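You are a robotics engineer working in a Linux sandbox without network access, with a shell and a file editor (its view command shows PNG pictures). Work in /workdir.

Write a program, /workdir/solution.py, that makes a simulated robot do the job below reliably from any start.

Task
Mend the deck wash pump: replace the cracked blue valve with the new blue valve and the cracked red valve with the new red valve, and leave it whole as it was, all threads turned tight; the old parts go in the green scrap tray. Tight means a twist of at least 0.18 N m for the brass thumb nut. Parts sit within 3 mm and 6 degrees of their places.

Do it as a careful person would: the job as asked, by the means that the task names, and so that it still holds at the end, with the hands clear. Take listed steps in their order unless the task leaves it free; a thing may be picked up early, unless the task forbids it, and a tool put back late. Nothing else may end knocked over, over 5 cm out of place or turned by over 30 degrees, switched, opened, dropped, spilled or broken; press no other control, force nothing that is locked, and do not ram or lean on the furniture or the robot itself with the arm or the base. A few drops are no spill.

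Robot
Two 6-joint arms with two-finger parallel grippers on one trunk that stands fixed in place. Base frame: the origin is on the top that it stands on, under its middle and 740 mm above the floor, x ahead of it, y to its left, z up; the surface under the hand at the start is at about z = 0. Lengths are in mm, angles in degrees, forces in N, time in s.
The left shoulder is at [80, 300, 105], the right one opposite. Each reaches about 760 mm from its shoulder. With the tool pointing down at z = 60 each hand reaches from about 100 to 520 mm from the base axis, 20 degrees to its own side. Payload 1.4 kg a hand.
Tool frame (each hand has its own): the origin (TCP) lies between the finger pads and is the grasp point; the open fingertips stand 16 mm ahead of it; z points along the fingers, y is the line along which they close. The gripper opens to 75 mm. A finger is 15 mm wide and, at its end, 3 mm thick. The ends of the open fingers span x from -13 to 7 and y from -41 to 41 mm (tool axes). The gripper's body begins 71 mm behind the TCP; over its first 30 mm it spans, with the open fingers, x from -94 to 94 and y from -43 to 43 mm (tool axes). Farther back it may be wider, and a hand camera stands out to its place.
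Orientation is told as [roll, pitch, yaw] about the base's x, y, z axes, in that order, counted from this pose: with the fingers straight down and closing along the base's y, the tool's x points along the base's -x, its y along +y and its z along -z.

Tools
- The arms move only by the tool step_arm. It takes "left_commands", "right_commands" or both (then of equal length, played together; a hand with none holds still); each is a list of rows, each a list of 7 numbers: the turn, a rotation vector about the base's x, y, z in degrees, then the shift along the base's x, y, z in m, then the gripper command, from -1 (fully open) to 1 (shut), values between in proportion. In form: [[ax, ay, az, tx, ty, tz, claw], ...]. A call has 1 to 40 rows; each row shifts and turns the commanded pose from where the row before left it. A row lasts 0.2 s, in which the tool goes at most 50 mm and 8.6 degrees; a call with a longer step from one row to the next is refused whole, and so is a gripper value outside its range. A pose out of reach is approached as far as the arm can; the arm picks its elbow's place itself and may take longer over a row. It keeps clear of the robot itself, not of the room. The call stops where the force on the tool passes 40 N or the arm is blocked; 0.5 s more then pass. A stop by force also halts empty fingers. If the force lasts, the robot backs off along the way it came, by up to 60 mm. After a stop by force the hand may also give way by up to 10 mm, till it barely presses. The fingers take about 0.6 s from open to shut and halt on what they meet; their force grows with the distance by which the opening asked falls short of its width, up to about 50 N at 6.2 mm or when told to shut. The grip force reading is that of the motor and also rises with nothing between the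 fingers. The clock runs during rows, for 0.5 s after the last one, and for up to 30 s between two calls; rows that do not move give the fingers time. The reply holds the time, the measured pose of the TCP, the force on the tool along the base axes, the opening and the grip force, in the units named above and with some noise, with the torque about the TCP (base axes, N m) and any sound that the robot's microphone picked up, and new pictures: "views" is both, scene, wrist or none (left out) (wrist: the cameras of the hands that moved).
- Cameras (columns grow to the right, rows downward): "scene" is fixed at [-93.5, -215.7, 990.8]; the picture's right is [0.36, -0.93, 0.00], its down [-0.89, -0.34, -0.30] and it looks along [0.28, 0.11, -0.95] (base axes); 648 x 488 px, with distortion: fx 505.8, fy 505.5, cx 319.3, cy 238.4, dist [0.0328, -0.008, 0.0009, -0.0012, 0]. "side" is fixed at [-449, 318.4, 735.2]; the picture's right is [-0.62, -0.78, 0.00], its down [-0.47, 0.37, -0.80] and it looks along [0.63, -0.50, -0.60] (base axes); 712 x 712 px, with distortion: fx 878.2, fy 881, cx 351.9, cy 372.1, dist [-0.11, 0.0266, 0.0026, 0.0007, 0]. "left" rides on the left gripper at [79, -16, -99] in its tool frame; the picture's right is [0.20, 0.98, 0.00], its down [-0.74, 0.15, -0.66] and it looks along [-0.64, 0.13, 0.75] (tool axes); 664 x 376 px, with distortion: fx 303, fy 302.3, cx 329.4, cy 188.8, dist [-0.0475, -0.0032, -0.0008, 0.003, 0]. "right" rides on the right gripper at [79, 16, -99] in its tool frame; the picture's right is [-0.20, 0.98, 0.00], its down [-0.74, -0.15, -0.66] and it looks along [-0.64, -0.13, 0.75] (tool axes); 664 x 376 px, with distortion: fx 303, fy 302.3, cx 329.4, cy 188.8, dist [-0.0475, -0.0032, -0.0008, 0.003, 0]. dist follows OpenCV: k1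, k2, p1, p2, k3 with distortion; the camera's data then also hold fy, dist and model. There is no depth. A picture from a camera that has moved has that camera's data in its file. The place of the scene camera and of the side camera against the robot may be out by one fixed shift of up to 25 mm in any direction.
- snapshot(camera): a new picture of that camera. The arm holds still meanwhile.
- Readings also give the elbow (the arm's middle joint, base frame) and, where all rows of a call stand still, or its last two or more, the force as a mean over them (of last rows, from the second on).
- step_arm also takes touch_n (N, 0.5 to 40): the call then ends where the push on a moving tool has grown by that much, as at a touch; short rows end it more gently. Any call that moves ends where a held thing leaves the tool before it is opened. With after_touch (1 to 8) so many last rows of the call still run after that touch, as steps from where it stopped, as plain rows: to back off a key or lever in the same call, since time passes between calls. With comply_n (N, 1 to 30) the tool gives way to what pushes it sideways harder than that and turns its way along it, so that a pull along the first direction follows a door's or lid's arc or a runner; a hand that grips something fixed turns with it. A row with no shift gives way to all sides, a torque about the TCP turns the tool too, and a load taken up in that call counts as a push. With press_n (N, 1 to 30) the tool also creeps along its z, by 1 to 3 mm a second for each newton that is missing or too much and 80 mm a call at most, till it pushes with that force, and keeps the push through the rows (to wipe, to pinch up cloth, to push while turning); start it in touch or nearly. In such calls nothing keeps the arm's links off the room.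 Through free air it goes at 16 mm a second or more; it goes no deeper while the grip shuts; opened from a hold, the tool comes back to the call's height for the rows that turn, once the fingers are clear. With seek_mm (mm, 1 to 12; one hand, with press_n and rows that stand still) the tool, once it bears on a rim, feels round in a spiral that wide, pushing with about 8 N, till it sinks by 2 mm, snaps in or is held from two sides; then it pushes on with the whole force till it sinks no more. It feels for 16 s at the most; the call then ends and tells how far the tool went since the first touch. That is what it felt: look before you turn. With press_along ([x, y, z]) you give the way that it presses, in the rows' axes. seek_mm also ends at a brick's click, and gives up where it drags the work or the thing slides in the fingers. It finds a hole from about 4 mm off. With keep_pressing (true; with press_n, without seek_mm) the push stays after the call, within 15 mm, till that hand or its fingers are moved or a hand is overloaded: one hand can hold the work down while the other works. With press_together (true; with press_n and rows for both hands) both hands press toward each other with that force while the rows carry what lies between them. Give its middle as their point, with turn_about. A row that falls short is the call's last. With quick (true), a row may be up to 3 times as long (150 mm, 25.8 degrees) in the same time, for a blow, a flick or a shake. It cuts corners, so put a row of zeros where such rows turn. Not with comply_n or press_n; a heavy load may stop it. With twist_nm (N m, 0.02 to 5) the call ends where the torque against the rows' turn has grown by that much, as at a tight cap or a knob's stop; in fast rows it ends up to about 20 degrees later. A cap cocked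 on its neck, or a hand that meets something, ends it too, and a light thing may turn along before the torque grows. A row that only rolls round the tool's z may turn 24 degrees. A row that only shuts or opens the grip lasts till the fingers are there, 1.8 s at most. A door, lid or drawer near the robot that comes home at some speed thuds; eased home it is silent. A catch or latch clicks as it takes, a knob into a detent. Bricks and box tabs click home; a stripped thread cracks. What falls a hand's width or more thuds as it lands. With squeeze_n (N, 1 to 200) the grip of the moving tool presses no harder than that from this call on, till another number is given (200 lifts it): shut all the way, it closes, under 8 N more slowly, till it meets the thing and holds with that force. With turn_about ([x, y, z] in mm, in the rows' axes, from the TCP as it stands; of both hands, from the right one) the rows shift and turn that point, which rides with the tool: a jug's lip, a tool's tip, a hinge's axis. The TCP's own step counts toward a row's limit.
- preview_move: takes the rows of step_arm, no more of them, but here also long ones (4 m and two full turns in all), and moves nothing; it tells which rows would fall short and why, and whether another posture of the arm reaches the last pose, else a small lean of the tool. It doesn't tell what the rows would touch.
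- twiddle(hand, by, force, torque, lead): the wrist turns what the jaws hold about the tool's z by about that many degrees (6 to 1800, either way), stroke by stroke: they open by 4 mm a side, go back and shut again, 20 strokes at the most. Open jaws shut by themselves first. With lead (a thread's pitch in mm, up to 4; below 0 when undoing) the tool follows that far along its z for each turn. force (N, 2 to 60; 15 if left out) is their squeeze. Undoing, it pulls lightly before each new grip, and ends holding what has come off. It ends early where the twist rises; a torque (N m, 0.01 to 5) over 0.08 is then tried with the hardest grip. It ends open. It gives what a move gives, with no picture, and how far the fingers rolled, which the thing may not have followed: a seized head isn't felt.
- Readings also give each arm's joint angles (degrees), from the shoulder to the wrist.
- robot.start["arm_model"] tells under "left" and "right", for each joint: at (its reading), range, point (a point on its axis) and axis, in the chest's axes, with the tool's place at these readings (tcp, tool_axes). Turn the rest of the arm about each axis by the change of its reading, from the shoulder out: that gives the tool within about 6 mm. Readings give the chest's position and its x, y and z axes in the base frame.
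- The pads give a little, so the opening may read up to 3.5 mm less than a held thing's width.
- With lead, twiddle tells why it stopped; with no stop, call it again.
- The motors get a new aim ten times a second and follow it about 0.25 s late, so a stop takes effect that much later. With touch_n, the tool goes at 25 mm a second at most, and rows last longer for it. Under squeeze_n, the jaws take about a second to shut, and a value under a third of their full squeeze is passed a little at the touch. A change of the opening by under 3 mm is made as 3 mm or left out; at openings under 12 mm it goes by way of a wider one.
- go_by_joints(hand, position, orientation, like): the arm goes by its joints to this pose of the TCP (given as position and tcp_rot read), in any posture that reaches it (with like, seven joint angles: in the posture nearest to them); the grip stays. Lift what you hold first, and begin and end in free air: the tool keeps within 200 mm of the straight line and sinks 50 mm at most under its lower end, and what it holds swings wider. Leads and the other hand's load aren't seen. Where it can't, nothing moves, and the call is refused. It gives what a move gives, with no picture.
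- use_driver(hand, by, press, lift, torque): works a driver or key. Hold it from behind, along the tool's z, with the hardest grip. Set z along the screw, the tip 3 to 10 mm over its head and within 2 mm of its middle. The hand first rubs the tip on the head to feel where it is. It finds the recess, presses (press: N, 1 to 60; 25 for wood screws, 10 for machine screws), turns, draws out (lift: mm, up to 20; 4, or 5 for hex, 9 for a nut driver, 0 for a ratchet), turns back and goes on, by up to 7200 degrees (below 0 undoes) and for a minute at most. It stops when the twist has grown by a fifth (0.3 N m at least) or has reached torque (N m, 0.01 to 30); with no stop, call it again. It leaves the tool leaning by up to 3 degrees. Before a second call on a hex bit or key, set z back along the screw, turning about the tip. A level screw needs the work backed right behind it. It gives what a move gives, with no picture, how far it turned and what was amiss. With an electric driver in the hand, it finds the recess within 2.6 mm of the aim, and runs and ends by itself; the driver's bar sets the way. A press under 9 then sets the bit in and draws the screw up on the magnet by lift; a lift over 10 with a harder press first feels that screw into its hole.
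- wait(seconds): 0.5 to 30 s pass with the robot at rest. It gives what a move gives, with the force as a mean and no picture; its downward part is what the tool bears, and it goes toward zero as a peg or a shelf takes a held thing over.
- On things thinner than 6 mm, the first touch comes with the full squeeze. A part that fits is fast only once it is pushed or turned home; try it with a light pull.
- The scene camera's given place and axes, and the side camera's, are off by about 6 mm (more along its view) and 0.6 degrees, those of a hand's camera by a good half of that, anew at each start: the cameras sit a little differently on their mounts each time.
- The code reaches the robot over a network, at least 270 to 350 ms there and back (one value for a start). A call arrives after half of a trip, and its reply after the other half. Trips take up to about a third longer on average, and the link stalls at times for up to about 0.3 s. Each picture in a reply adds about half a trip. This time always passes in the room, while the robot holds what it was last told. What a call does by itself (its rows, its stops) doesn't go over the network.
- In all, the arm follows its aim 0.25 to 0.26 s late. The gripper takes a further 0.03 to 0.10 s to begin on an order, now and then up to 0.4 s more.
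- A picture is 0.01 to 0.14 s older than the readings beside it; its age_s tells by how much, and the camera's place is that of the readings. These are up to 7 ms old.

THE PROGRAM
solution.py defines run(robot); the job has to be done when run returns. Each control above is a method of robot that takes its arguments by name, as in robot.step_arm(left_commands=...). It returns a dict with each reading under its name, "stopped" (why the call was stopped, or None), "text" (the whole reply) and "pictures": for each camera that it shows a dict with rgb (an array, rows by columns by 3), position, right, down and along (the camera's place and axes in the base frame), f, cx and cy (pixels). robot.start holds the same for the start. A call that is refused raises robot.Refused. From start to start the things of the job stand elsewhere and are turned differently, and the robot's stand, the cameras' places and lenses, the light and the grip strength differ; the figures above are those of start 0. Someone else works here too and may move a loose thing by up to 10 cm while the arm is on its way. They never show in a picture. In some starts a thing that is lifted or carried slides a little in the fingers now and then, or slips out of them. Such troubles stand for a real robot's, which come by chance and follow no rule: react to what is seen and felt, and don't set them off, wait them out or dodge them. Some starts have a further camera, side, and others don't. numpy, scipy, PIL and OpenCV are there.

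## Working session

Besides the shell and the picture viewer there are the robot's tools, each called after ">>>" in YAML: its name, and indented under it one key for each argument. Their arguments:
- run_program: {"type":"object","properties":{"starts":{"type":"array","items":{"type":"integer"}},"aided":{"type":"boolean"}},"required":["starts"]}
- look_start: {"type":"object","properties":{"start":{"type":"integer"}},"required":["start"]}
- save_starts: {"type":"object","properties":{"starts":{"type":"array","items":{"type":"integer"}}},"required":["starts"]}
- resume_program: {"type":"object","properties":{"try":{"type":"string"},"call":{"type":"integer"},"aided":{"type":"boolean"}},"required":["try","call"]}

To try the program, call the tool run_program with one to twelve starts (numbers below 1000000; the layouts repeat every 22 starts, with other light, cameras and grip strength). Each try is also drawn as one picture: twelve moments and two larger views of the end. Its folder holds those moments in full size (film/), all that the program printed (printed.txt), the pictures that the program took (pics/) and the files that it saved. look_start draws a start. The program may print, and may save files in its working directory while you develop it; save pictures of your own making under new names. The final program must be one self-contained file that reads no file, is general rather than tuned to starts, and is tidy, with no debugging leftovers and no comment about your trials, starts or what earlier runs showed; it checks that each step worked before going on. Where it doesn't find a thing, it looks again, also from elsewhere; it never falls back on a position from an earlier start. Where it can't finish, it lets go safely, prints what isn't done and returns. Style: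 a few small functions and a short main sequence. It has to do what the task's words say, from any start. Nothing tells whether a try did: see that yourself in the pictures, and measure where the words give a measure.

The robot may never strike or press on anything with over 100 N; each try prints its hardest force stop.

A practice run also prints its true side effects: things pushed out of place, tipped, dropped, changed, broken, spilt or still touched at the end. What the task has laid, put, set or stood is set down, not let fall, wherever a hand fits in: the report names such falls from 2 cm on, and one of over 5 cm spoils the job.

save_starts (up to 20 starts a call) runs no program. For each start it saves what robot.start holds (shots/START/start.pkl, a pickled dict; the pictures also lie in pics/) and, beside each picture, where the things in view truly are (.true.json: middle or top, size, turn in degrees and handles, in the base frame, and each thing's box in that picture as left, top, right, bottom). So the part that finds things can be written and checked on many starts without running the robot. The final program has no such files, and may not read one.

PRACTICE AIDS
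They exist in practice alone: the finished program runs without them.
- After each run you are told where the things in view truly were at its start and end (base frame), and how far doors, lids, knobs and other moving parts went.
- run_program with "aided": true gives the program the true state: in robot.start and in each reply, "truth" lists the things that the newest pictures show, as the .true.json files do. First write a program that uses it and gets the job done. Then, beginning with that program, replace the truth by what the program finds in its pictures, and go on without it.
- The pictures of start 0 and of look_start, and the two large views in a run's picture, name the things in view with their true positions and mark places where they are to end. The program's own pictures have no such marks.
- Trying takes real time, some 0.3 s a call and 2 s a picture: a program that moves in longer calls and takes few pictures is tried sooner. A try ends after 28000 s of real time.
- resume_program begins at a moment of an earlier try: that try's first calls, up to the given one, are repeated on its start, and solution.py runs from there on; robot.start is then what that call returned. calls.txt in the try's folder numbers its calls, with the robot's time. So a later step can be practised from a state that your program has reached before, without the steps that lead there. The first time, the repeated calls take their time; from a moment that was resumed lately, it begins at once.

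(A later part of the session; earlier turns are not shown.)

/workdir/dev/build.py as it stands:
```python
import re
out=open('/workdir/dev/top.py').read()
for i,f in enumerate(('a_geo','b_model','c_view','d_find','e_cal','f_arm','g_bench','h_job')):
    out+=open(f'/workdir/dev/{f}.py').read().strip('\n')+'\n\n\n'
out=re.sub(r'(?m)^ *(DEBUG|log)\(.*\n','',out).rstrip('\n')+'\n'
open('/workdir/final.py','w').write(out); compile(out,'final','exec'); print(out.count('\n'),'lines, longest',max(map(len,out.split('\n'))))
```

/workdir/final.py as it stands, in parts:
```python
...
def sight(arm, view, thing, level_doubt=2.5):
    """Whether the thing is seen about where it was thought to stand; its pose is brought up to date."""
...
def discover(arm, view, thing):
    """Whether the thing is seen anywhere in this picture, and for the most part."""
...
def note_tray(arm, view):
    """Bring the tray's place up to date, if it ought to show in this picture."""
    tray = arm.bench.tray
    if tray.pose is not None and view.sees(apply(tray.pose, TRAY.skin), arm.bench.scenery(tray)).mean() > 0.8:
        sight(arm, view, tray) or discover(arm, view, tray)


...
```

```bash
cd /workdir; python - <<'E'
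p='dev/g_bench.py'; s=open(p).read()
old="        sight(arm, view, tray) or discover(arm, view, tray)\n"
assert s.count(old)==1
s=s.replace(old,"        if not sight(arm, view, tray):\n            discover(arm, view, tray)\n")
open(p,'w').write(s)
E
python dev/build.py; sed -n 870,1290p final.py
```

```text
1841 lines, longest 130

# A grip: the height of its middle on the thing, those of the fingertips and of the face under them over the ground,
# widths (mm) and force (N).
Grip = namedtuple("Grip", "middle tips ledge width opening squeeze")
# A kind: its distinct yaws, the tilts at which it can lie, the heights over its home at which it can rest,
# the height over its home at which it enters, and its grips when it stands and when it has toppled.
Kind = namedtuple("Kind", "shape bulk height yaws tilts perches entry grips", defaults=((), (), 0, ()))
NUT_KIND = Kind(NUT, NUT, NUT_HEIGHT, (0,), (45, 90, 180), (5.7,), 7,
                (Grip(10.6, 2.5, 0, 27, 42, 25), Grip(10.6, 2.5, 0, 27, 46, 25)))
VALVE_KIND = Kind(VALVE, VALVE, 25, (0, -15, 15, 30), (90, 110, 180), (0,), 10,
                  (Grip(20, 14.5, 12, 12.4, 19, 30), Grip(6, 2.5, 0, 24, 44, 25)))
HEAD_KIND = Kind(HEAD, HEAD, 40, range(-90, 90, 15), (), (0, 15, 29), 29, (Grip(33, 25, 22, 33, 52, 45),))
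TRAY_KIND = Kind(TRAY, TRAY_WALLS, 25, range(-90, 90, 15))
# A level face: its pose, its half sizes, and what is said to carry a thing that lies on it.
Shelf = namedtuple("Shelf", "pose half carrier")


class Thing:
    """A loose thing, with its pose on what carries it: the pump, the tray, a hand, or the table (None)."""

    def __init__(self, name, kind, colour, carrier=None, home=None):
        self.__dict__.update(kind._asdict())
        self.name, self.colour, self.carrier, self.home = name, colour, carrier, home
        self.local = home if carrier else None
        self.last = self.grip = self.taken = None
        self.tried, self.attempts = [], 0

    @property
    def pose(self):
        if self.carrier is None:
            return self.local
        return None if self.carrier.pose is None else self.carrier.pose @ self.local

    @property
    def middle(self):
        return apply(self.pose, self.height / 2 * UP)

    @property
    def toppled(self):
        return tilt(self.pose) > 25

    @property
    def at_home(self):
        miss = (self.local - self.home)[:3, 3] if isinstance(self.carrier, Pump) else np.full(3, np.inf)
        return norm(miss[:2]) < 3 and abs(miss[2]) < 3.5

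    def laid(self, angle):
        """Its pose when it rests on the ground at this tilt, with its middle over the origin."""
        pose = turn(y=angle) @ shift(z=-self.height / 2)
        return shift(z=-apply(pose, self.shape.skin)[:, 2].min() if angle else self.height / 2) @ pose

    def put(self, pose, carrier=None):
        self.carrier, self.local = carrier, pose if carrier is None else inv(carrier.pose) @ pose

    def lose(self):
        self.last, self.carrier, self.local = self.pose, None, None
        return self.name


class Pump:
    name, bulk, carrier = "pump", OPEN_PUMP, None

    def __init__(self, calibration):
        self.calibration = calibration

    @property
    def pose(self):
        return self.calibration.pump()

    def doubt(self, millimetres):
        self.calibration.move_pump(self.pose, millimetres)


class Bench:
    """The robot and all that it knows of the things before it."""

    def __init__(self, robot):
        self.robot, self.reply = robot, dict(robot.start)
        chest = np.array(self.reply["chest position"])
        self.calibration = Calibration({s: Joints(self.reply["arm_model"][s], chest) for s in ("right", "left")})
        self.right, self.left = self.arms = Arm(self, "right"), Arm(self, "left")
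        self.pump, self.tray = Pump(self.calibration), Thing("scrap tray", TRAY_KIND, "green")
        self.head = Thing("pump head", HEAD_KIND, "grey", self.pump, shift(z=BODY_TOP))
        self.nuts = [Thing("thumb nut", NUT_KIND, "brass", self.pump, shift(x, 0, HEAD_TOP)) for x in ENDS]
        self.old = [Thing(f"cracked {colour} valve", VALVE_KIND, colour, self.pump, shift(x, 0, SEAT_FLOOR))
                    for colour, x in (("blue", -SEAT_X), ("red", SEAT_X))]
        self.new = [Thing(f"new {valve.colour} valve", VALVE_KIND, valve.colour, home=valve.home) for valve in self.old]
        self.leaflet = Thing("leaflet", Kind(LEAFLET, LEAFLET, 262, ()), "white")
        self.things = [self.leaflet, self.tray, self.head, *self.nuts, *self.old, *self.new]
        self.bare = np.zeros(len(TABLE), bool)

    def call(self, tool, **arguments):
        try:
            reply = getattr(self.robot, tool)(**arguments)
        except self.robot.Refused as refusal:
            for arm in self.arms:
                arm.goal = arm.told
            raise Trouble(f"the robot refused a call ({refusal})") from refusal
        self.reply.update(reply)
        return reply

    def known(self, *but):
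        return [thing for thing in self.things if thing not in but and thing.pose is not None]

    def scenery(self, *but):
        """The solids and poses of all things whose place is known."""
        return [(thing.bulk, thing.pose) for thing in [self.pump] * (self.pump not in but) + self.known(*but)]

    def shelves(self):
        """The level faces onto which a small thing can fall."""
        faces = [(self.pump, 8.6, (69, 52)), (self.pump, BODY_TOP, (74, 34)),
                 (self.head, 22, (74, 28)), (self.tray, TRAY_FLOOR, (50, 40))]
        return [Shelf(thing.pose @ shift(z=z), half, thing if thing is self.tray else None)
                for thing, z, half in faces if thing.pose is not None]

    def pump_as_it_stands(self):
        """The pump's shape, and the things that are part of it."""
        if not self.head.at_home:
            return OPEN_PUMP, []
        if all(nut.carrier is self.pump and nut.local[2, 3] < HEAD_TOP + 0.5 for nut in self.nuts):
            return WHOLE_PUMP, [self.head, *self.nuts, *self.old, *self.new]
        return CLOSED_PUMP, [self.head]


# ---------------------------------------------------------------- looking

def aim(arm, view):
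    view.camera = arm.bench.calibration.camera(arm.side, arm.angles, view.told)
    view.blockers = [(fingers(round(arm.reading("grip_width"))), arm.pose), (POLE, np.eye(4))]
    arm.eye = inv(arm.pose) @ view.camera[:, 3]
    return view


def snapshot(arm):
    return aim(arm, View(arm.bench.call("snapshot", camera=arm.side)["pictures"][arm.side]))


def sight_fingers(arm, view):
    """Learn from the open fingers how the camera sits on the hand."""
    calibration, (shape, tool) = arm.bench.calibration, view.blockers.pop(0)
    fit = search(view, shape, [tool], spread(0.3, 0.3, 0.3, 3, 3, 3), 22, tries=1)
    if fit.share > 0.45:
        calibration.add(lambda values: inv(view.told @ from_twist(calibration.errors(arm.side, values)[12:])) @ arm.told,
                        inv(view.camera) @ fit.pose, inv(fit.information) + spread(0.2, 0.2, 0.2, 0.4, 0.2, 0.4))
    aim(arm, view)


def sight_pump(arm, view, wide=False):
    """The pump's fit in this picture, which also refines the calibration; None if it isn't seen."""
    def predict(values):
        return inv(calibration.camera(arm.side, arm.angles, view.told, values)) @ calibration.pump(values)

    bench, calibration = arm.bench, arm.bench.calibration
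    shape, parts = bench.pump_as_it_stands()
    others, (covariance, play) = bench.scenery(bench.pump, *parts), calibration.expect(predict, arm.pose)
    if wide:
        fit = hunt(view, shape, bench.pump.pose, covariance, others)
    else:
        fit = search(view, shape, [bench.pump.pose], 2 * covariance + spread(0, 0, 0.3, 1, 1, 0), 12, others)
    if fit.share < (0.4 if wide else 0.3) or fit.share * fit.merit() < (6 if wide else 2.8):
        return None
    seen = inv(view.camera) @ fit.pose
    calibration.add(predict, seen, inv(fit.information + 1e-4 * np.eye(6)) + play)
    aim(arm, view)
    return view.camera @ seen


def see_pump(arm, view):
    """The pump's pose as seen in this picture; if it is not there, it is looked for anew."""
    seen = sight_pump(arm, view)
    if seen is None:
        arm.rise(25)
        arm.bench.pump.doubt(35)
        calibrate(arm, 2)
        raise Trouble("the pump is not where it was")
    return seen


def fit_thing(view, thing, guesses, freedom, doubt, others):
    """The thing's fit within about so many millimetres of the guesses; None unless its edges and its colour agree."""
    def agreement(fit):
        return view.overlap(thing.shape, fit.pose, thing.colour, others)

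    radius = int(doubt * view.lens[0, 0] / norm(guesses[0][:3, 3] - view.camera[:3, 3])) + 2
    fit = search(view, thing.shape, guesses, freedom, radius, others, tries=min(len(guesses), 24), upright=True,
                 judge=lambda fit: np.sqrt(fit.merit()) * agreement(fit) ** 2)
    overlap = agreement(fit)
    limits = (0.33, 25, 0.65) if thing.shape is HEAD else (0.18, 6, 0.42 if fit.share < 0.5 else 0.25)
    good = np.all(np.greater((fit.share, fit.amount, overlap), limits))
    fit.share *= overlap
    return fit if good else None


def on_level(thing, doubt, level_doubt=0.02):
    """The freedom of a thing that rests on a level face."""
    return spread(0.02, 0.02, 8, doubt, doubt, 2 if thing.shape is HEAD else level_doubt)


def sight(arm, view, thing, level_doubt=2.5):
    """Whether the thing is seen about where it was thought to stand; its pose is brought up to date."""
    doubts = (4, 0.02) if thing.carrier is arm.bench.pump else (10, level_doubt)
    guesses = [thing.pose @ turn(z=yaw) for yaw in (thing.yaws if thing.shape is VALVE else [0])]
    fit = fit_thing(view, thing, guesses, on_level(thing, *doubts), doubts[0], arm.bench.scenery(thing))
    if fit:
        thing.put(fit.pose, thing.carrier)
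    return fit is not None


def sight_load(arm, view, ways=np.outer((0, 4, 8), -UP)):
    """Bring up to date how the load lies between the fingers; a small thing may have slid in one of these ways."""
    thing, others = arm.load, arm.bench.scenery(arm.load)
    if thing.shape is HEAD:
        fits = [fit_thing(view, thing, [thing.pose], spread(2, 2, 3, 2, 2, 3), 4, others)]
    else:
        freedom = spread(0.02, 0.02, 0.02, 0.5, 0.5, 1)
        fits = [fit_thing(view, thing, [shift(*way) @ arm.pose @ thing.taken], freedom, 0, others) for way in ways]
    found = [(fit.share / (1 + norm(way) / 15), fit.pose) for fit, way in zip(fits, ways) if fit]
    if found:
        thing.put(max(found, key=lambda entry: entry[0])[1], arm)


def hidden(arm, thing, tools):
    """For each tool pose, what share of a small loose thing its surroundings hide from the hand's camera."""
    if thing.shape is HEAD or thing.carrier is arm.bench.pump:
        return np.zeros(len(tools))
    eyes, others = (tools @ arm.eye)[:, :3], arm.bench.scenery(thing) + [(POLE, np.eye(4))]
    points = thing.middle + [(0, 0, 6), (9, 0, 2), (-9, 0, 2), (0, 9, 2), (0, -9, 2)]
    return np.mean([np.any([shape.hides(apply(inv(pose), eyes), apply(inv(pose), point), 0) for shape, pose in others], 0)
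                    for point in points], 0)


def rests(thing, spot, others):
    """Guesses at how the thing rests on this spot, a list for each tilt; once lost, it may lie or lean on something."""
    yield [spot @ turn(z=yaw) for yaw in thing.yaws]
    if thing.last is not None and thing.tilts:
        gaps = [np.min(shape.gaps(apply(inv(pose) @ spot, [[(0, 0, 4)]]))) for shape, pose in others]
        for angle in thing.tilts + (30, 150) * bool(spot[2, 3] < 50 and min(gaps) < 14):
            yield [spot @ turn(z=yaw) @ thing.laid(angle) for yaw in (range(0, 360, 20) if angle < 180 else [0])]


def covers(shelf, place):
    return np.all(np.abs(apply(inv(shelf.pose), place)[:2]) < shelf.half)


def candidates(bench, view, thing):
    """Where the thing may be, going by this picture: what would carry it, guesses at its pose, and their doubt."""
    others = bench.scenery(thing)
    if thing.last is not None and thing.perches:
        yield bench.pump, [bench.pump.pose @ thing.home @ shift(z=z) @ turn(z=yaw) for z in thing.perches
                           for yaw in (thing.yaws if thing.shape is VALVE else [0])], 2
    if thing.shape is HEAD:
        places = thing.last[:2, 3] + list(itertools.product(range(-80, 81, 40), repeat=2))
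        yield None, [shift(*place) @ turn(z=yaw_of(thing.last) + yaw) for place in places for yaw in thing.yaws], 25
        return
    size = np.ptp(thing.shape.skin[:, :2], axis=0).prod()
    shelves = bench.shelves() * (thing is not bench.tray)
    for shelf in [Shelf(np.eye(4), None, None)] + shelves:
        for place, area in view.blobs(thing.colour, shelf.pose[2, 3] + thing.height / 2):
            if shelf.half is None:
                near = norm(TABLE[:, :2] - place[:2], axis=1) < np.sqrt(size) + 15
                covered = any(covers(other, place) for other in shelves if other.pose[2, 3] < 20)
                on_it = bench.bare[near].sum() > 0.2 * near.sum() and not covered
            else:
                on_it = covers(shelf, place)
            if 0.15 * size < area < 3 * size and on_it and view.sees(place[None], others, 3)[0]:
                for poses in rests(thing, shift(*place[:2], shelf.pose[2, 3]), others):
                    yield shelf.carrier, poses, np.sqrt(size) / 4


def discover(arm, view, thing):
    """Whether the thing is seen anywhere in this picture, and for the most part."""
    bench, found = arm.bench, []
    for carrier, guesses, doubt in candidates(bench, view, thing):
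        freedom = on_level(thing, min(2 * doubt, 10), 0.02 if carrier is bench.pump else 2.5)
        fit = fit_thing(view, thing, guesses, freedom, doubt, bench.scenery(thing))
        if fit and view.sees(apply(fit.pose, thing.shape.skin)).mean() > 0.7:
            middle = apply(fit.pose, thing.height / 2 * UP)
            if all(norm(other.middle - middle) > 15 for other in bench.known(thing) if other.shape is thing.shape):
                as_before = thing.last is not None and abs(tilt(fit.pose) - tilt(thing.last)) < 10
                favour = 1 + 0.1 * (carrier is bench.pump) + 0.1 * as_before
                found.append((fit.merit() * fit.amount * favour, fit.pose, carrier))
    if found:
        thing.put(*max(found, key=lambda entry: entry[0])[1:])
    return bool(found)


def look_at(arm, thing, view):
    """See that the thing still stands where it did, or where it has gone."""
    if thing.carrier is arm.bench.pump:
        see_pump(arm, view)
    doubtful = thing.last is not None and thing.tilts and thing.carrier is not arm.bench.pump
    if not doubtful and sight(arm, view, thing):
        return
    place = thing.pose, thing.carrier
    thing.lose()
    if discover(arm, view, thing):
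        return
    thing.put(*place)
    if thing.toppled or not sight(arm, view, thing):
        raise Trouble(f"the {thing.lose()} is not where it was")


def scan(arm, weights):
    """Pictures of the table, each from where the most of its weighted places that are still unseen show."""
    if not arm.load:
        arm.grip(OPEN)
    view = snapshot(arm)
    mount, (hand, _), scenery = inv(arm.pose) @ view.camera, view.blockers[0], arm.bench.scenery(arm.load) + [(POLE, np.eye(4))]
    postures = np.array([arm.TUCKED + (bearing, *stretch, 0, roll) for bearing in range(-90, 151, 20)
                         for stretch in ((0, 0, 0), (18, -14, 0)) for roll in (-95, -50, 0, 50, 95)])
    postures = postures[arm.gaps(postures).min(1) > 15]
    shown = []
    for tool in arm.joints.bent(postures, arm.errors):
        view.camera, view.blockers = tool @ mount, []
        near = (weights > 0) & (norm(TABLE - view.camera[:3, 3], axis=1) < 400) & view.sees(TABLE, border=30)
        near[near] = view.sees(TABLE[near], [(hand, tool), *scenery], 5)
        shown.append(near)
    shown, weights = np.array(shown), weights.copy()
    for _ in range(10):
        best = np.argmax(shown @ weights - 1e-3 * norm(postures - arm.angles, axis=1))
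        if arm.travel(postures[best]):
            view = snapshot(arm)
            note_bare_table(arm.bench, view)
            note_tray(arm, view)
            yield view
            weights[shown[best]] *= 0.2
        shown[best] = False


def note_bare_table(bench, view):
    """Mark which places show nothing but the table's own colour."""
    seen = view.sees(TABLE, bench.scenery(), 3) & (norm(TABLE - view.camera[:3, 3], axis=1) < 430)
    if seen.sum() > 100:
        bench.bare[seen] = view.sample(view.table_mask(TABLE[seen]), TABLE[seen])


def note_tray(arm, view):
    """Bring the tray's place up to date, if it ought to show in this picture."""
    tray = arm.bench.tray
    if tray.pose is not None and view.sees(apply(tray.pose, TRAY.skin), arm.bench.scenery(tray)).mean() > 0.8:
        if not sight(arm, view, tray):
            discover(arm, view, tray)


def locate(arm, *things):
    """Look over the table until the place of each of these things is known."""
    missing = [thing for thing in things if thing.pose is None]
    if missing:
        near = (arm.bench.pump.pose if missing[0].last is None else missing[0].last)[:3, 3] * (1, 1, 0)
        for view in scan(arm, np.exp(-norm(TABLE - near, axis=1) / 110) * (norm(TABLE - arm.joints.foot, axis=1) < 450)):
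            missing = [thing for thing in missing if not discover(arm, view, thing)]
            if not missing:
                return
        raise OutOfReach(f"the {missing[0].name} is nowhere to be seen")


def free_spots(arm, thing):
    """Some places in easy reach with bare table all round them; small things leave those by the pump to the head.

    The longer the search goes on, the less it asks for."""
    bench, foot = arm.bench, arm.joints.foot
    reach = norm(TABLE - foot, axis=1)
    aside = norm(TABLE - bench.pump.pose[:3, 3], axis=1) if thing.shape is HEAD else np.abs(TABLE - foot)[:, 1]
    costs = 2 * np.abs(reach - 240) + aside
    views, free = scan(arm, ((reach > 100) & (reach < 370) & (TABLE[:, 0] > 90)) * 1.0), []
    above = TABLE[:, None] + UP * 10
    taken = np.any([np.min(shape.gaps(apply(inv(pose), above)), 0) < 10 for shape, pose in bench.scenery(thing)], 0)
    for ease in (0, 0, 0, 0, 0, 4, 8, 12, 16, 20, 24):
        radius = 92 - ease / 2 if thing.shape is HEAD else 55 - ease
        usable = (reach > 170) & (reach < 340 + ease) & (TABLE[:, 0] > 100) & (np.abs(TABLE[:, 1]) < 345 + ease)
        for spot in TABLE[usable][np.argsort(costs[usable])]:
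            disc = norm(TABLE - spot, axis=1) < radius
            if bench.bare[disc].mean() > 0.95 and not taken[disc].any() and all(norm(spot - other) > 25 for other in free):
                free.append(spot)
        if free:
            return free[:6]
        next(views, None)
    raise Trouble("there is no free place on the table")


def get_bearings(first):
    """Find the pump and the leaflet from afar, then learn from close by how each arm and its camera are truly set."""
    bench = first.bench
    for outward in (0, 60, 30):
        for arm in bench.arms:
            arm.tuck(outward)
        cameras = [camera for camera in ("scene", "side") if camera in bench.robot.start["pictures"]]
        views = [View(bench.call("snapshot", camera=camera)["pictures"][camera]) for camera in cameras]
        fit, view = max(zip(map(find_pump, views), views), key=lambda pair: pair[0].merit())
        if fit.share > 0.3:
            break
    else:
        raise Trouble("the pump is nowhere to be seen")
    bench.calibration.move_pump(fit.pose, 18)
    bench.leaflet.put(find_leaflet(view))
    for arm in (first.other, first):
        calibrate(arm, 3)
        arm.tuck()
    bench.leaflet.put(shift(*(bench.pump.pose - fit.pose)[:2, 3]) @ bench.leaflet.pose)


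def calibrate(arm, wanted):
    """Look at the pump from several sides, until it has been made out in so many pictures."""
    sightings = 0
    for back, height, roll in [(40, 205, 0), (15, 195, -45), (25, 195, 45)] * 3:
        middle = arm.bench.pump.pose[:3, 3]
        yaw = arm.bearing(middle) + roll
        outward = turn(z=yaw)[:3, 0]
        if arm.travel(arm.solve([arm.eased(pointing_down(middle - back * outward + height * UP, yaw), 4)])[0]):
            view = snapshot(arm)
            if arm.opening == OPEN:
                sight_fingers(arm, view)
            sightings += sight_pump(arm, view, wide=sightings < 2) is not None
        if sightings == wanted:
            return
    raise Trouble(f"the {arm.side} hand's camera does not make out the pump")


# ---------------------------------------------------------------- picking up and putting down

YAWS, LEANS, SIDE_LEANS = np.arange(0, 360, 15), (0, 12, 24, 35, 45, -12, -24, -34), (0, -8, 8, -16, 16)
```

```bash
cd /workdir; sed -n 1290,1845p final.py
```

```text
YAWS, LEANS, SIDE_LEANS = np.arange(0, 360, 15), (0, 12, 24, 35, 45, -12, -24, -34), (0, -8, 8, -16, 16)
FLEX = 1.5  # mm by which the readings go on past a touch
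RAKE_LENGTH = 55


def ground_of(thing):
    return apply(thing.pose, thing.shape.skin)[:, 2].min() if thing.toppled else thing.pose[2, 3]


def tip_height(thing):
    """How high over the ground the fingertips are to stand when they shut on the thing."""
    return max(thing.grip.tips, apply(thing.pose, thing.grip.middle * UP)[2] - 10.5 - ground_of(thing))


def grasps(thing):
    """Tool poses round the resting thing, and how unwelcome each is."""
    pose, grip = thing.pose, thing.grip
    place, lying = apply(pose, grip.middle * UP), 25 < tilt(pose) < 155
    tips, poses, costs = ground_of(thing) + tip_height(thing), [], []
    for lean, side in itertools.product(LEANS, (0,) if thing.shape is HEAD else SIDE_LEANS):
        offset = shift(1.7 * (thing.shape is not NUT) + lean / 20, side / 10, 8 - FINGER_END)
        hand = TOOL_DOWN @ turn(y=-lean) @ turn(x=side) @ offset
        lowest = apply(hand, [(x, 0, FINGER_END) for x in FINGER[0][1:3]])[:, 2].min() - abs(side) * grip.opening / 145
        hand[2, 3] += tips - lowest
        for yaw in (0, 180, -10, 10, 170, 190) if lying else YAWS:
            poses.append(shift(*place[:2]) @ turn(z=yaw_of(pose) + yaw) @ hand)
            if thing.toppled:
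                cost = 20 + 20 * pose[:3, 2] @ poses[-1][:3, 2] + abs(lean) / 20
                cost += abs(wrap(yaw, 180)) / 3 if lying else -abs(lean) / 6
            else:
                cost = (lean / 13) ** 2 + {VALVE: abs(wrap(yaw, 60)) / 10, NUT: 12 * bool(lean or side), HEAD: 0}[thing.shape]
            costs.append(cost + (side / 5) ** 2)
    return np.array(poses), np.array(costs)


def headroom(thing, pose):
    """How high the thing has to be lifted from this pose to be clear of what stands round it."""
    return 30 if pose[2, 3] < 50 else {NUT: 15, VALVE: 30, HEAD: 40}[thing.shape]


def yaws_in_place(thing):
    return YAWS if thing.shape is VALVE else np.array([0])


def awkwardness(arm, thing, holds, target):
    """How awkward each hold (a tool pose in the thing's frame, at all yaws in turn) is at the target."""
    costs = arm.rate(target @ holds, headroom(thing, target), thing.grip.opening, thing)[0]
    return costs if thing.shape is HEAD else costs.reshape(-1, len(YAWS)).min(1).repeat(len(YAWS))


def gaps_round(bench, thing, points):
    """For each solid but the thing's own, how near each row of points comes to it."""
    return np.vstack([shape.gaps(apply(inv(pose), points)) for shape, pose in bench.scenery(thing) + [(STAND, np.eye(4))]])


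def elbow_room(bench, thing, places):
    """How far each of these places is from all that stands beside it or overhangs it."""
    return gaps_round(bench, thing, places[:, None] + np.outer((0, 70), UP)).min(0)


def is_cramped(bench, thing):
    return thing.shape is not HEAD and thing.middle[2] < 40 and elbow_room(bench, thing, thing.middle[None])[0] < 40


def rakes(arm, thing):
    """Rows of a tool pose behind a small thing or on top of it, a clear way to drag it from there, and a cost."""
    def clear(poses, target):
        postures = arm.solve(poses)
        return (arm.gaps(postures, 1, target).min(1) > -1) & (arm.joints.slack(postures) > 2)

    ground, top = ground_of(thing), apply(thing.pose, thing.shape.skin)[:, 2].max()
    hands = np.array([shift(*thing.middle[:2], ground + 6) @ turn(z=yaw) @ TOOL_DOWN @ turn(y=lean) @ turn(x=side)
                      for yaw in YAWS for lean in (0, -18, 18, -35, 35) for side in (0, -15, 15, -30, 30)]) @ shift(z=-FINGER_END)
    hands = hands[np.argsort(arm.rate(hands, 0, 1, thing, True)[0])[:30]]
    ways = np.array([turn(z=yaw)[:3, 0] for yaw in range(0, 360, 20)])
    paths = thing.middle + ways[:, None] * np.linspace(0, RAKE_LENGTH, 6)[:, None]
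    free = np.all(gaps_round(arm.bench, thing, paths) > np.minimum(gaps_round(arm.bench, thing, paths[:, :1]), 13) - 3, 0)
    rows = [(shift(*height * UP - back * way) @ hand, way, cost - min(room, 60) / 2 - 4 * abs(way @ hand[:3, 1]))
            for way, room in zip(ways[free], elbow_room(arm.bench, thing, paths[free, -1])) for hand in hands
            for back, height, cost in ((21, 0, 0), (28, 0, 1), (4, top - ground - 3, 12))]
    rows = list(itertools.compress(rows, clear([start for start, _, _ in rows], None))) if rows else rows
    for share in (0.5, 1):
        ends = [shift(*share * RAKE_LENGTH * way) @ start for start, way, _ in rows]
        rows = list(itertools.compress(rows, clear(ends, thing))) if rows else rows
    return rows


def rake(arm, thing):
    """Drag a small thing out of a cramped place with the shut fingers, and find it again."""
    rows = rakes(arm, thing)
    if not rows:
        thing.attempts -= 1
        return
    starts, ways, costs = map(np.array, zip(*rows))
    arm.grip(0)
    index, lift = arm.approach(starts, costs, 30, 1, thing, slanting=True)
    start, behind = starts[index], apply(starts[index], FINGER_END * UP)[2] < ground_of(thing) + 7
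    arm.settle(shift(*28 * backward(start)) @ start, 1.5)
    arm.move(*[shift(*height * backward(start)) @ start for height in (18, 9, 0)], shift(z=-12) @ start, step=2.5, touch_n=6)
    start = shift(z=4 if behind else -2) @ arm.pose
    thing.lose()
    thing.tried, thing.attempts = [], 1
    arm.move(*[shift(*way * ways[index]) @ start for way in np.linspace(0, RAKE_LENGTH, 5)], step=4, touch_n=15)
    arm.move(shift(*25 * backward(start)) @ arm.pose, step=8)
    arm.rise(25)
    locate(arm, thing)


def pick(arm, thing, target=None):
    """Take the thing up, with a grasp that also serves at the target; a small thing's level is felt first."""
    def goal(height):
        return shift(*thing.middle - middle + height * UP) @ goals[index]

    thing.attempts += 1
    if thing.attempts > 2 and is_cramped(arm.bench, thing):
        rake(arm, thing)
    thing.grip, planned, middle = thing.grips[int(thing.toppled)], thing.pose, thing.middle
    goals, costs = grasps(thing)
    if target is not None and not thing.toppled:
        costs += np.minimum(awkwardness(arm, thing, inv(planned) @ goals, target), 30 if thing.shape is HEAD else 12)
    if thing.shape is VALVE:
        goals, costs = np.vstack([goals @ shift(x) for x in (0, -4, 4)]), np.r_[costs, costs + 3, costs + 3]
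    costs += sum(4 * likeness(tried, goals) for tried in thing.tried)
    costs += sum(12 * hidden(arm, thing, shift(z=height) @ goals) for height in (0, 20, 60))
    feel = 0 if thing.shape is HEAD or thing.carrier is arm.bench.pump else tip_height(thing) - thing.grip.ledge
    arm.grip(thing.grip.opening)
    index, lift = arm.approach(shift(z=-feel) @ goals, costs, headroom(thing, planned), thing.grip.opening, thing)
    thing.tried.append(goals[index])
    for height in (min(lift - feel, 75 + 60 * goals[index][2, 0]), 20):
        arm.settle(goal(height), 1.2)
        if hidden(arm, thing, arm.pose[None])[0] < 0.3:
            look_at(arm, thing, snapshot(arm))
        turned = norm((thing.pose - planned)[:3, 2]) > 0.5 and len(thing.tried) < 4
        if turned or norm(thing.middle - middle) > 20:
            raise Trouble(f"the {thing.name} is not where it was")
        if not arm.has_room(goal(-feel), thing):
            raise Trouble(f"there is no room for this grasp on the {thing.name}")
    arm.settle(goal(18), 0.8)
    touched = arm.lower(goal(-feel - 11 if feel else 0))
    level = (arm.pose - goal(-feel))[2, 3] + FLEX
    if touched and level > 8 or feel and not touched:
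        raise Trouble(f"the fingers do not feel the {thing.lose()} where it seems to be")
    if feel:
        thing.put(shift(z=level) @ thing.pose, thing.carrier)
        arm.move(goal(1), step=5)
    if hidden(arm, thing, arm.pose[None])[0] < 0.3:
        see_closely(arm, thing, 0.5 if level < 4 else 2.5)
    arm.rebase()
    arm.move(goal(0), step=2, touch_n=8)
    close_on(arm, thing)
    arm.rise(lift - feel)


def see_closely(arm, thing, level_doubt):
    view = snapshot(arm)
    if thing.carrier is arm.bench.pump:
        see_pump(arm, view)
    if not sight(arm, view, thing, level_doubt):
        raise Trouble(f"the {thing.name} is not between the fingers")


def close_on(arm, thing):
    """Shut the fingers on the thing, which comes to lie square and midway between them."""
    if not -3 < arm.grip(0, squeeze_n=thing.grip.squeeze) - thing.grip.width < (1.3 if thing.shape is NUT else 3):
        arm.grip(thing.grip.opening)
        raise Trouble(f"the fingers missed the {thing.lose()}")
    may_shift = thing.shape is VALVE and thing.carrier is None
    thing.put(thing.pose, arm)
    thing.tried, thing.attempts = [], 0
    middle = apply(thing.local, thing.grip.middle * UP)
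    if thing.shape is not HEAD:
        thing.local = shift(*middle) @ turn(y=heading(thing.local[[2, 0], 2])) @ shift(z=-thing.grip.middle)
    thing.taken = thing.local = shift(y=-middle[1]) @ thing.local
    if may_shift:
        sight_load(arm, snapshot(arm), np.outer((0, -2.5, 2.5, -5, 5), np.cross(arm.pose[:3, 1], UP)))
        thing.taken = thing.local


def bring(arm, targets, costs):
    """Carry the load to above the best of these poses; that pose and the height above it."""
    thing = arm.load
    sight_load(arm, snapshot(arm))
    goals = np.array(targets) @ inv(thing.local)
    index, lift = arm.approach(goals, costs, headroom(thing, targets[0]), thing.grip.opening, thing)
    return targets[index], lift


def let_go(arm, rest, carrier, lift):
    """Open the fingers on a load that rests about at this pose, and see that it stays there."""
    thing = arm.load
    thing.put(rest, carrier)
    arm.grip(thing.grip.opening)
    arm.rise(min(lift, 24))
    try:
        look_at(arm, thing, snapshot(arm))
    finally:
        arm.rise(lift - 24)


def set_down(arm, places, carrier=None, righting=False):
    """Put the load down at the best of these places, in a way that it can rest in or else as upright as may be."""
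    def manageable(tilts):
        ways = map(thing.laid, {sign * angle for angle in tilts for sign in (-1, 1)})
        return [laid for laid in ways if tilt(laid @ inv(thing.local)) > 130]

    thing = arm.load
    ways = not righting and manageable((0, *thing.tilts)) or manageable(range(0, 181, 10))
    target, lift = bring(arm, [shift(*place) @ turn(z=yaw) @ laid for laid in ways for place in places for yaw in YAWS],
                         [tilt(laid) / 3 + rank / 4 for laid in ways for rank in range(len(places)) for _ in YAWS])
    arm.settle(shift(z=30) @ target @ inv(thing.local), 2)
    view = snapshot(arm)
    sight_load(arm, view)
    if carrier:
        before = carrier.middle
        look_at(arm, carrier, view)
        if norm(carrier.middle - before) > 12:
            raise Trouble(f"the {carrier.name} is not where it was")
        target = shift(*carrier.middle - before) @ target
    arm.lower(shift(z=-8) @ target @ inv(thing.local))
    if thing.pose[2, 3] > target[2, 3] + (14 if carrier else 9):
        arm.rise(lift)
        arm.bench.bare[norm(TABLE - target[:3, 3], axis=1) < 30] = False
        raise Trouble(f"the {thing.name} met something on its way down")
    let_go(arm, shift(*(thing.pose - target)[:2, 3]) @ target, carrier, lift)


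def fetch(arm, thing, target=None):
    """Get the thing into the hand with a hold that serves at the target; to that end it may be stood elsewhere first."""
    def serves():
        if thing.shape is NUT:
            return tilt(thing.local) > 174
        holds = np.array([turn(z=yaw) for yaw in yaws_in_place(thing)]) @ inv(thing.local)
        return awkwardness(arm, thing, holds, target).min() < np.inf

    for _ in range(6):
        locate(arm, thing)
        if arm.load is thing and not thing.toppled and serves():
            return
        if arm.load is thing:
            set_down(arm, free_spots(arm, thing), righting=thing.toppled)
        else:
            pick(arm, thing, target)
    raise Trouble(f"the {thing.name} will not stand up")


def line_up(arm, local, height):
    """Hold the load at this height over a pose on the pump, as seen in one picture of both; the tool's pose down there."""
    thing = arm.load
    for attempt in range(4):
        view = snapshot(arm)
        seen = see_pump(arm, view)
        sight_load(arm, view)
        miss = to_twist(inv(seen @ local @ shift(z=height)) @ thing.pose)
        if attempt == 3 or norm(miss[3:5]) + abs(miss[2]) * (thing.shape is HEAD) < 0.8 and abs(miss[5]) < 2.5:
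            return seen @ local @ inv(thing.local)
        arm.settle(arm.eased(seen @ local @ shift(z=height) @ inv(thing.local)), 0.6)


def fit_in(arm):
    """Put the load into its place on the pump."""
    thing, pump = arm.load, arm.bench.pump
    yaws = yaws_in_place(thing)
    target, lift = bring(arm, [pump.pose @ thing.home @ turn(z=yaw) for yaw in yaws], 6.0 * (yaws % 60 > 0))
    local = inv(pump.pose) @ target
    arm.settle(target @ shift(z=thing.entry + 12) @ inv(thing.local), 2)
    for _ in range(2):
        level = line_up(arm, local, thing.entry + 4)[2, 3]
        if thing.shape is VALVE:
            level += (thing.pose - arm.pose @ thing.taken)[2, 3]
        if press_home(arm, level):
            let_go(arm, pump.pose @ local, pump, lift)
            break
        arm.rise(level + thing.entry + 8 - arm.pose[2, 3])
    if not thing.at_home:
        give_up_hold(arm, lift - thing.entry)
        raise Trouble(f"the {thing.name} does not go into its place")


def press_home(arm, level):
    """Lower the load until the tool is at this level, feeling for the way in if need be; whether it has gone in."""
    entered = level + max(arm.load.entry - 10, 4)
    arm.lower(shift(z=level - arm.pose[2, 3] - 4) @ arm.pose)
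    if arm.pose[2, 3] > level + 4:
        feeling = {"seek_mm": 4} if arm.pose[2, 3] > entered else {}
        arm.send(arm.still(8), press_n=8, press_along=[0, 0, -1], **feeling)
        arm.goal = arm.told
    return arm.pose[2, 3] < entered


def give_up_hold(arm, lift):
    """Stand a load that will not fit on the table, to be taken afresh."""
    if arm.load:
        arm.rise(lift)
        set_down(arm, free_spots(arm, arm.load))


# ---------------------------------------------------------------- the nuts

SWEEP, PITCH, NUT_GRIP = 117, 1.0, NUT_KIND.grips[0]
LEAD = PITCH * 2 * SWEEP / 360


def over_stud(arm, nut, height, roll):
    """The tool round the nut's stud, set for a nut that stands so high over its home."""
    place = apply(arm.bench.pump.pose @ nut.home, (NUT_GRIP.tips + FINGER_END + height) * UP)
    return arm.eased(pointing_down(place, arm.bearing(place) + roll))


def stroke(arm, nut, heights, rolls, step=22):
    """Rows that roll the tool round the stud."""
    shares = np.linspace(0, 1, int(abs(rolls[1] - rolls[0]) / step) + 2)[1:]
    poses = [over_stud(arm, nut, np.interp(t, (0, 1), heights), np.interp(t, (0, 1), rolls)) for t in shares]
    return arm.rows(arm.solve(poses), turning=24)


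def wind_back(arm, nut, height, roll):
    """Open the fingers and roll back for the next stroke."""
    rows = arm.rows(arm.solve([over_stud(arm, nut, height, -roll)])) + arm.still()
    arm.opening = 36
    arm.send(rows + arm.still() + stroke(arm, nut, (height, height), (-roll, roll)) + arm.still())
    arm.goal[2, 3] = arm.told[2, 3]
    arm.rebase(0.3)
    arm.opening = 0


def comes_off(arm, nut, height, roll):
    """Whether the gripped nut follows a light pull."""
    for pull, limit in ((3.5, -3.5), (6.5, -5)):
        arm.move(over_stud(arm, nut, height + pull, roll), step=1.8)
        if arm.reading("ft_force")[2] < limit:
            return False
    return True


def go_over_stud(arm, nut, height, roll):
    if not any(arm.travel(arm.solve([over_stud(arm, nut, height, share * roll)])[0]) for share in (1, 0.9, 0.7)):
        raise OutOfReach(f"the {arm.side} hand finds no way to the stud")


def reach_nut(arm, nut, height):
    """Bring the open fingers down round a nut that is on its stud."""
    arm.opening, nut.grip = NUT_GRIP.opening, NUT_GRIP
    go_over_stud(arm, nut, height + 24, -SWEEP)
    for above in (24, 14):
        arm.settle(over_stud(arm, nut, height + above, -SWEEP), 1.5)
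        see_pump(arm, snapshot(arm))
    arm.settle(over_stud(arm, nut, height, -SWEEP))


def unscrew(arm, nut):
    """Turn the nut off its stud and hold it above."""
    height = (nut.local - nut.home)[2, 3]
    reach_nut(arm, nut, height + 0.5)
    arm.bench.pump.doubt(2)
    arm.opening = 0
    for _ in range(16):
        rows = stroke(arm, nut, (height + 0.5, height + 0.5 + LEAD), (-SWEEP, SWEEP))
        arm.send(arm.still() + rows + arm.still(), squeeze_n=NUT_GRIP.squeeze)
        if abs(arm.reading("grip_width") - NUT_GRIP.width) > 4:
            raise Trouble(f"the fingers missed the {nut.lose()}")
        height = min(height + LEAD, 7)
        nut.local = nut.home @ shift(z=height)
        if height > 5 and comes_off(arm, nut, height + 0.5, SWEEP):
            nut.put(nut.pose @ shift(z=6), arm)
            nut.taken = nut.local
            arm.rise(16)
            return
        wind_back(arm, nut, height + 0.5, -SWEEP)
    raise Trouble("the nut does not come off")


def start_thread(arm, nut):
    """Set the held nut on its stud and turn it until a light pull no longer lifts it."""
    pump = arm.bench.pump
    go_over_stud(arm, nut, nut.entry + 18, SWEEP)
    arm.settle(over_stud(arm, nut, nut.entry + 10, SWEEP), 2)
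    local = nut.home @ turn(z=yaw_of(inv(pump.pose) @ nut.pose))
    level = line_up(arm, local, nut.entry + 3)[2, 3]
    arm.lower(shift(z=level - arm.pose[2, 3] + nut.entry - 6) @ arm.pose, 4)
    height = (arm.pose - over_stud(arm, nut, 0, SWEEP))[2, 3]
    for _ in range(3):
        arm.send(stroke(arm, nut, (height - 0.5, height - 0.5 - LEAD), (SWEEP, -SWEEP)) + arm.still())
        if not comes_off(arm, nut, height - LEAD, -SWEEP):
            nut.put(pump.pose @ nut.home @ shift(z=5), pump)
            return height - LEAD
        arm.send(stroke(arm, nut, (height + 5, height + 5), (-SWEEP, SWEEP)) + arm.still())
        arm.move(over_stud(arm, nut, height - 1, SWEEP), step=1.5)
    give_up_hold(arm, 25)
    raise Trouble("the nut does not take the thread")


def run_down(arm, nut, height):
    """Turn the nut down its stud until it bears on the head."""
    for _ in range(14):
        wind_back(arm, nut, height, SWEEP)
        low = max(height - LEAD, 0)
        rows = stroke(arm, nut, (height, low), (SWEEP, -SWEEP))
        if arm.send(arm.still() + rows + arm.still(), squeeze_n=NUT_GRIP.squeeze, twist_nm=0.12):
            nut.local = nut.home
            return
        height = low
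    raise Trouble("the nut does not draw tight")


def tighten(arm, nut):
    """Turn the nut on in small steps until the wrist bears a good deal more than the twist that is asked for."""
    for _ in range(4):
        arm.grip(36)
        arm.rebase()
        roll = wrap(heading(-arm.pose[:, 0]) - arm.bearing(nut.pose[:, 3]))
        arm.send(stroke(arm, nut, (0.5, 0.5), (roll, 30)) + arm.still())
        arm.settle(over_stud(arm, nut, 0.5, 30))
        arm.grip(0, squeeze_n=45)
        arm.send(arm.still(3))
        for roll in range(24, -40, -6):
            arm.move(over_stud(arm, nut, 0.5, roll))
            if arm.reading("wrist_torque")[2] > 0.33:
                arm.grip(NUT_GRIP.opening)
                arm.rise(26)
                return
    raise Trouble("the nut does not draw tight")


# ---------------------------------------------------------------- the job

def park(arm, thing):
    """Take a nut or the head off the pump and stand it on a free place."""
    locate(arm, thing)
    spots = free_spots(arm, thing)
    if thing.shape is NUT and thing.carrier is arm.bench.pump:
        unscrew(arm, thing)
    if arm.load is not thing:
        pick(arm, thing)
    set_down(arm, spots)


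def scrap(arm, valve):
    tray = arm.bench.tray
    locate(arm, tray)
    locate(arm, valve)
    places = apply(tray.pose, [(x, 0, TRAY_FLOOR) for x in (-23, 23)])
    if valve.carrier not in (tray, arm):
        pick(arm, valve)
    if valve.carrier is arm:
        set_down(arm, places, tray)
    if valve.carrier is not tray:
        raise Trouble(f"the {valve.name} is not in the tray")


def check_scrap(arm, *valves):
    """Look afresh where the tray and the valves are, and put back any that is not in it."""
    for thing in (*valves, arm.bench.tray):
        if thing.pose is not None and thing is not arm.load:
            thing.lose()
    for valve in valves:
        scrap(arm, valve)


def mount(arm, thing):
    locate(arm, thing)
    if not thing.at_home:
        fetch(arm, thing, arm.bench.pump.pose @ thing.home)
        fit_in(arm)


def close_pump(arm, head):
    """Put the head on over the new valves; if it stands proud, take it off again and see to them first."""
    bench = arm.bench
    locate(arm, head)
    if head.carrier is bench.pump and head.local[2, 3] < STUD_TOP - 5 and not head.at_home:
        park(arm, head)
        for valve in bench.new:
            valve.lose()
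    for thing in (*bench.new, head):
        mount(arm, thing)


def fasten(arm, nut):
    locate(arm, nut)
    if nut.carrier is arm.bench.pump:
        height = (nut.local - nut.home)[2, 3]
        reach_nut(arm, nut, height)
    else:
        fetch(arm, nut)
        height = start_thread(arm, nut)
    arm.bench.pump.doubt(2)
    run_down(arm, nut, height)
    tighten(arm, nut)
    look_at(arm, nut, snapshot(arm))
    if not nut.at_home:
        raise Trouble("the nut is not down on the head")


def persist(step, arm, *things):
    """Do a step; if it goes wrong, take it up again from where things then stand."""
    outward = 0
    for attempts_left in range(17, -1, -1):
        try:
            arm.other.tuck(outward)
            return step(arm, *things)
        except Trouble as trouble:
            if not attempts_left:
                raise
            arm.back_off()
            if isinstance(trouble, OutOfReach):
                withdraw(arm)
                arm, outward = arm.other, 75
                for thing in things:
                    if thing.carrier is None and thing.pose is not None:
                        thing.lose()


def withdraw(arm):
    """Stand any load down, on a free place or else right where it is, and draw the hand back."""
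    with contextlib.suppress(Trouble):
        if arm.load:
            set_down(arm, free_spots(arm, arm.load))
    with contextlib.suppress(Trouble):
        if arm.load:
            arm.lower(shift(z=-arm.load.pose[2, 3] - 8) @ arm.pose)
            arm.load.lose()
            arm.back_off()
        arm.tuck()


def plan(bench):
    """The steps of the job, each with the arm that is to try it first and the things that it concerns."""
    left, right, (left_nut, right_nut) = bench.left, bench.right, bench.nuts
    return [(get_bearings, right), (locate, right, bench.tray, *bench.new),
            (park, right, right_nut), (park, left, left_nut), (park, left, bench.head),
            (scrap, right, bench.old[0]), (mount, right, bench.new[0]),
            (scrap, right, bench.old[1]), (mount, right, bench.new[1]),
            (close_pump, left, bench.head), (fasten, left, left_nut), (fasten, right, right_nut),
            (check_scrap, right, *bench.old)]


def run(robot):
    bench = Bench(robot)
    steps = plan(bench)
    try:
        for arm in bench.arms:
            arm.draw_back()
        while steps:
            persist(*steps[0])
            steps.pop(0)
        print("The pump is mended and the cracked valves are in the scrap tray.")
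    except Trouble as trouble:
        print(f"Stopped, because {trouble}. Not done:")
        for step, _, *things in steps:
            print("-", step.__name__.replace("_", " "), ", ".join(thing.name for thing in things))
    for arm in bench.arms:
        withdraw(arm)
```

```bash
cd /workdir; cp final.py solution.py; cp final.py dev/final_044.py; grep -n -i -E "debug|log\(|start[0-9]|trial|open\(" solution.py; nproc; uptime
```

```text
242:        self.hues = -np.diff(np.log(cv2.GaussianBlur(self.smooth, (0, 0), 0.6) + 6), axis=2)
2
 04:14:53 up 19:46,  0 users,  load average: 0.44, 0.27, 0.14
```

>>> run_program:
  starts: [172,173,174]

```text
start 172: the program ran to its end; ended at 1005 s after 475 calls; force stops 0; side effects: none; picture: runs/044_start172/film.png
truly, at the start (base frame, mm): deck wash pump middle [140.0, -11.0, 65.0], turned -70.0 degrees; new blue valve middle [-18.0, -84.0, 13.0], turned -119.0 degrees; new red valve middle [59.0, -154.0, 13.0], turned -59.0 degrees; black pump head middle [142.0, -10.0, 120.0], turned -70.0 degrees; brass thumb nut middle [123.0, 44.0, 130.0], turned -70.0 degrees; brass thumb nut middle [162.0, -65.0, 130.0], turned -70.0 degrees; green scrap tray top [215.0, -205.0, 4.0], turned 107.0 degrees; green scrap tray middle [215.0, -205.0, 13.0], turned -73.0 degrees; brown plug middle [342.0, -523.0, 7.0], turned 0.0 degrees; pump leaflet middle [442.0, -11.0, 133.0], turned -81.0 degrees; purple plug middle [256.0, -523.0, 7.0], turned 0.0 degrees; orange plug middle [299.0, -547.0, 7.0], turned 0.0 degrees; grey plug middle [213.0, -547.0, 7.0], turned 0.0 degrees
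truly, at the end (base frame, mm): deck wash pump middle [141.0, -10.0, 65.0], turned -71.0 degrees; new blue valve middle [136.0, 12.0, 102.0], turned -12.0 degrees; new red valve middle [151.0, -31.0, 102.0], turned -74.0 degrees; black pump head middle [143.0, -9.0, 120.0], turned -71.0 degrees; brass thumb nut middle [124.0, 46.0, 130.0], turned 54.0 degrees; brass thumb nut middle [162.0, -64.0, 130.0], turned 98.0 degrees; cracked blue valve middle [210.0, -179.0, 17.0], turned -89.0 degrees; cracked red valve middle [220.0, -224.0, 17.0], turned -74.0 degrees; green scrap tray top [215.0, -205.0, 4.0], turned 107.0 degrees; green scrap tray middle [215.0, -205.0, 13.0], turned -73.0 degrees; purple plug middle [256.0, -523.0, 7.0], turned 0.0 degrees; grey plug middle [213.0, -547.0, 7.0], turned 0.0 degrees; brown plug middle [342.0, -523.0, 7.0], turned 0.0 degrees; orange plug middle [299.0, -547.0, 7.0], turned 0.0 degrees; pump leaflet middle [442.0, -11.0, 133.0], turned -81.0 degrees
The pump is mended and the cracked valves are in the scrap tray.

start 173: the program ran to its end; ended at 1060 s after 509 calls; force stops 0; side effects: none; picture: runs/044_start173/film.png
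truly, at the start (base frame, mm): deck wash pump middle [151.0, -48.0, 65.0], turned -73.0 degrees; new blue valve middle [-61.0, -136.0, 13.0], turned -109.0 degrees; new red valve middle [46.0, -176.0, 13.0], turned -67.0 degrees; black pump head middle [154.0, -47.0, 120.0], turned -73.0 degrees; brass thumb nut middle [137.0, 8.0, 130.0], turned -73.0 degrees; brass thumb nut middle [171.0, -103.0, 130.0], turned -73.0 degrees; green scrap tray top [181.0, -258.0, 4.0], turned 74.0 degrees; green scrap tray middle [181.0, -258.0, 13.0], turned -106.0 degrees; brown plug middle [292.0, -523.0, 7.0], turned 0.0 degrees; pump leaflet middle [408.0, 0.0, 133.0], turned -93.0 degrees; orange plug middle [249.0, -547.0, 7.0], turned 0.0 degrees; purple plug middle [206.0, -523.0, 7.0], turned 0.0 degrees; grey plug middle [163.0, -547.0, 7.0], turned 0.0 degrees
truly, at the end (base frame, mm): deck wash pump middle [152.0, -47.0, 65.0], turned -75.0 degrees; new blue valve middle [148.0, -25.0, 102.0], turned 173.0 degrees; new red valve middle [160.0, -69.0, 102.0], turned 126.0 degrees; black pump head middle [154.0, -47.0, 120.0], turned -75.0 degrees; brass thumb nut middle [139.0, 9.0, 130.0], turned 62.0 degrees; brass thumb nut middle [169.0, -103.0, 130.0], turned 103.0 degrees; cracked blue valve middle [189.0, -229.0, 17.0], turned -105.0 degrees; cracked red valve middle [176.0, -277.0, 17.0], turned -105.0 degrees; green scrap tray top [181.0, -258.0, 4.0], turned 74.0 degrees; green scrap tray middle [181.0, -258.0, 13.0], turned -106.0 degrees; purple plug middle [206.0, -523.0, 7.0], turned 0.0 degrees; brown plug middle [292.0, -523.0, 7.0], turned 0.0 degrees; orange plug middle [249.0, -547.0, 7.0], turned 0.0 degrees; grey plug middle [163.0, -547.0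, 7.0], turned 0.0 degrees; pump leaflet middle [408.0, 0.0, 133.0], turned -93.0 degrees
The pump is mended and the cracked valves are in the scrap tray.

start 174: the program ran to its end; ended at 1081 s after 531 calls; force stops 0; side effects: none; picture: runs/044_start174/film.png
truly, at the start (base frame, mm): deck wash pump middle [142.0, -27.0, 65.0], turned -106.0 degrees; new blue valve middle [-46.0, -161.0, 13.0], turned -120.0 degrees; new red valve middle [98.0, -152.0, 13.0], turned -95.0 degrees; black pump head middle [145.0, -28.0, 120.0], turned -106.0 degrees; brass thumb nut middle [161.0, 28.0, 130.0], turned -106.0 degrees; brass thumb nut middle [129.0, -84.0, 130.0], turned -106.0 degrees; green scrap tray top [195.0, -213.0, 4.0], turned 93.0 degrees; green scrap tray middle [195.0, -213.0, 13.0], turned -87.0 degrees; brown plug middle [292.0, -523.0, 7.0], turned 0.0 degrees; pump leaflet middle [422.0, 7.0, 133.0], turned -83.0 degrees; orange plug middle [249.0, -547.0, 7.0], turned 0.0 degrees; purple plug middle [206.0, -523.0, 7.0], turned 0.0 degrees; grey plug middle [163.0, -547.0, 7.0], turned 0.0 degrees
truly, at the end (base frame, mm): deck wash pump middle [142.0, -27.0, 65.0], turned -108.0 degrees; new blue valve middle [152.0, -6.0, 102.0], turned 131.0 degrees; new red valve middle [138.0, -49.0, 102.0], turned -173.0 degrees; black pump head middle [144.0, -27.0, 120.0], turned -108.0 degrees; brass thumb nut middle [163.0, 28.0, 130.0], turned 27.0 degrees; brass thumb nut middle [127.0, -83.0, 130.0], turned 10.0 degrees; cracked blue valve middle [201.0, -194.0, 17.0], turned -180.0 degrees; cracked red valve middle [198.0, -232.0, 17.0], turned -90.0 degrees; green scrap tray top [195.0, -213.0, 4.0],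 turned 93.0 degrees; green scrap tray middle [195.0, -213.0, 13.0], turned -87.0 degrees; purple plug middle [206.0, -523.0, 7.0], turned 0.0 degrees; brown plug middle [292.0, -523.0, 7.0], turned 0.0 degrees; orange plug middle [249.0, -547.0, 7.0], turned 0.0 degrees; grey plug middle [163.0, -547.0, 7.0], turned 0.0 degrees; pump leaflet middle [422.0, 7.0, 133.0], turned -83.0 degrees
The pump is mended and the cracked valves are in the scrap tray.
```

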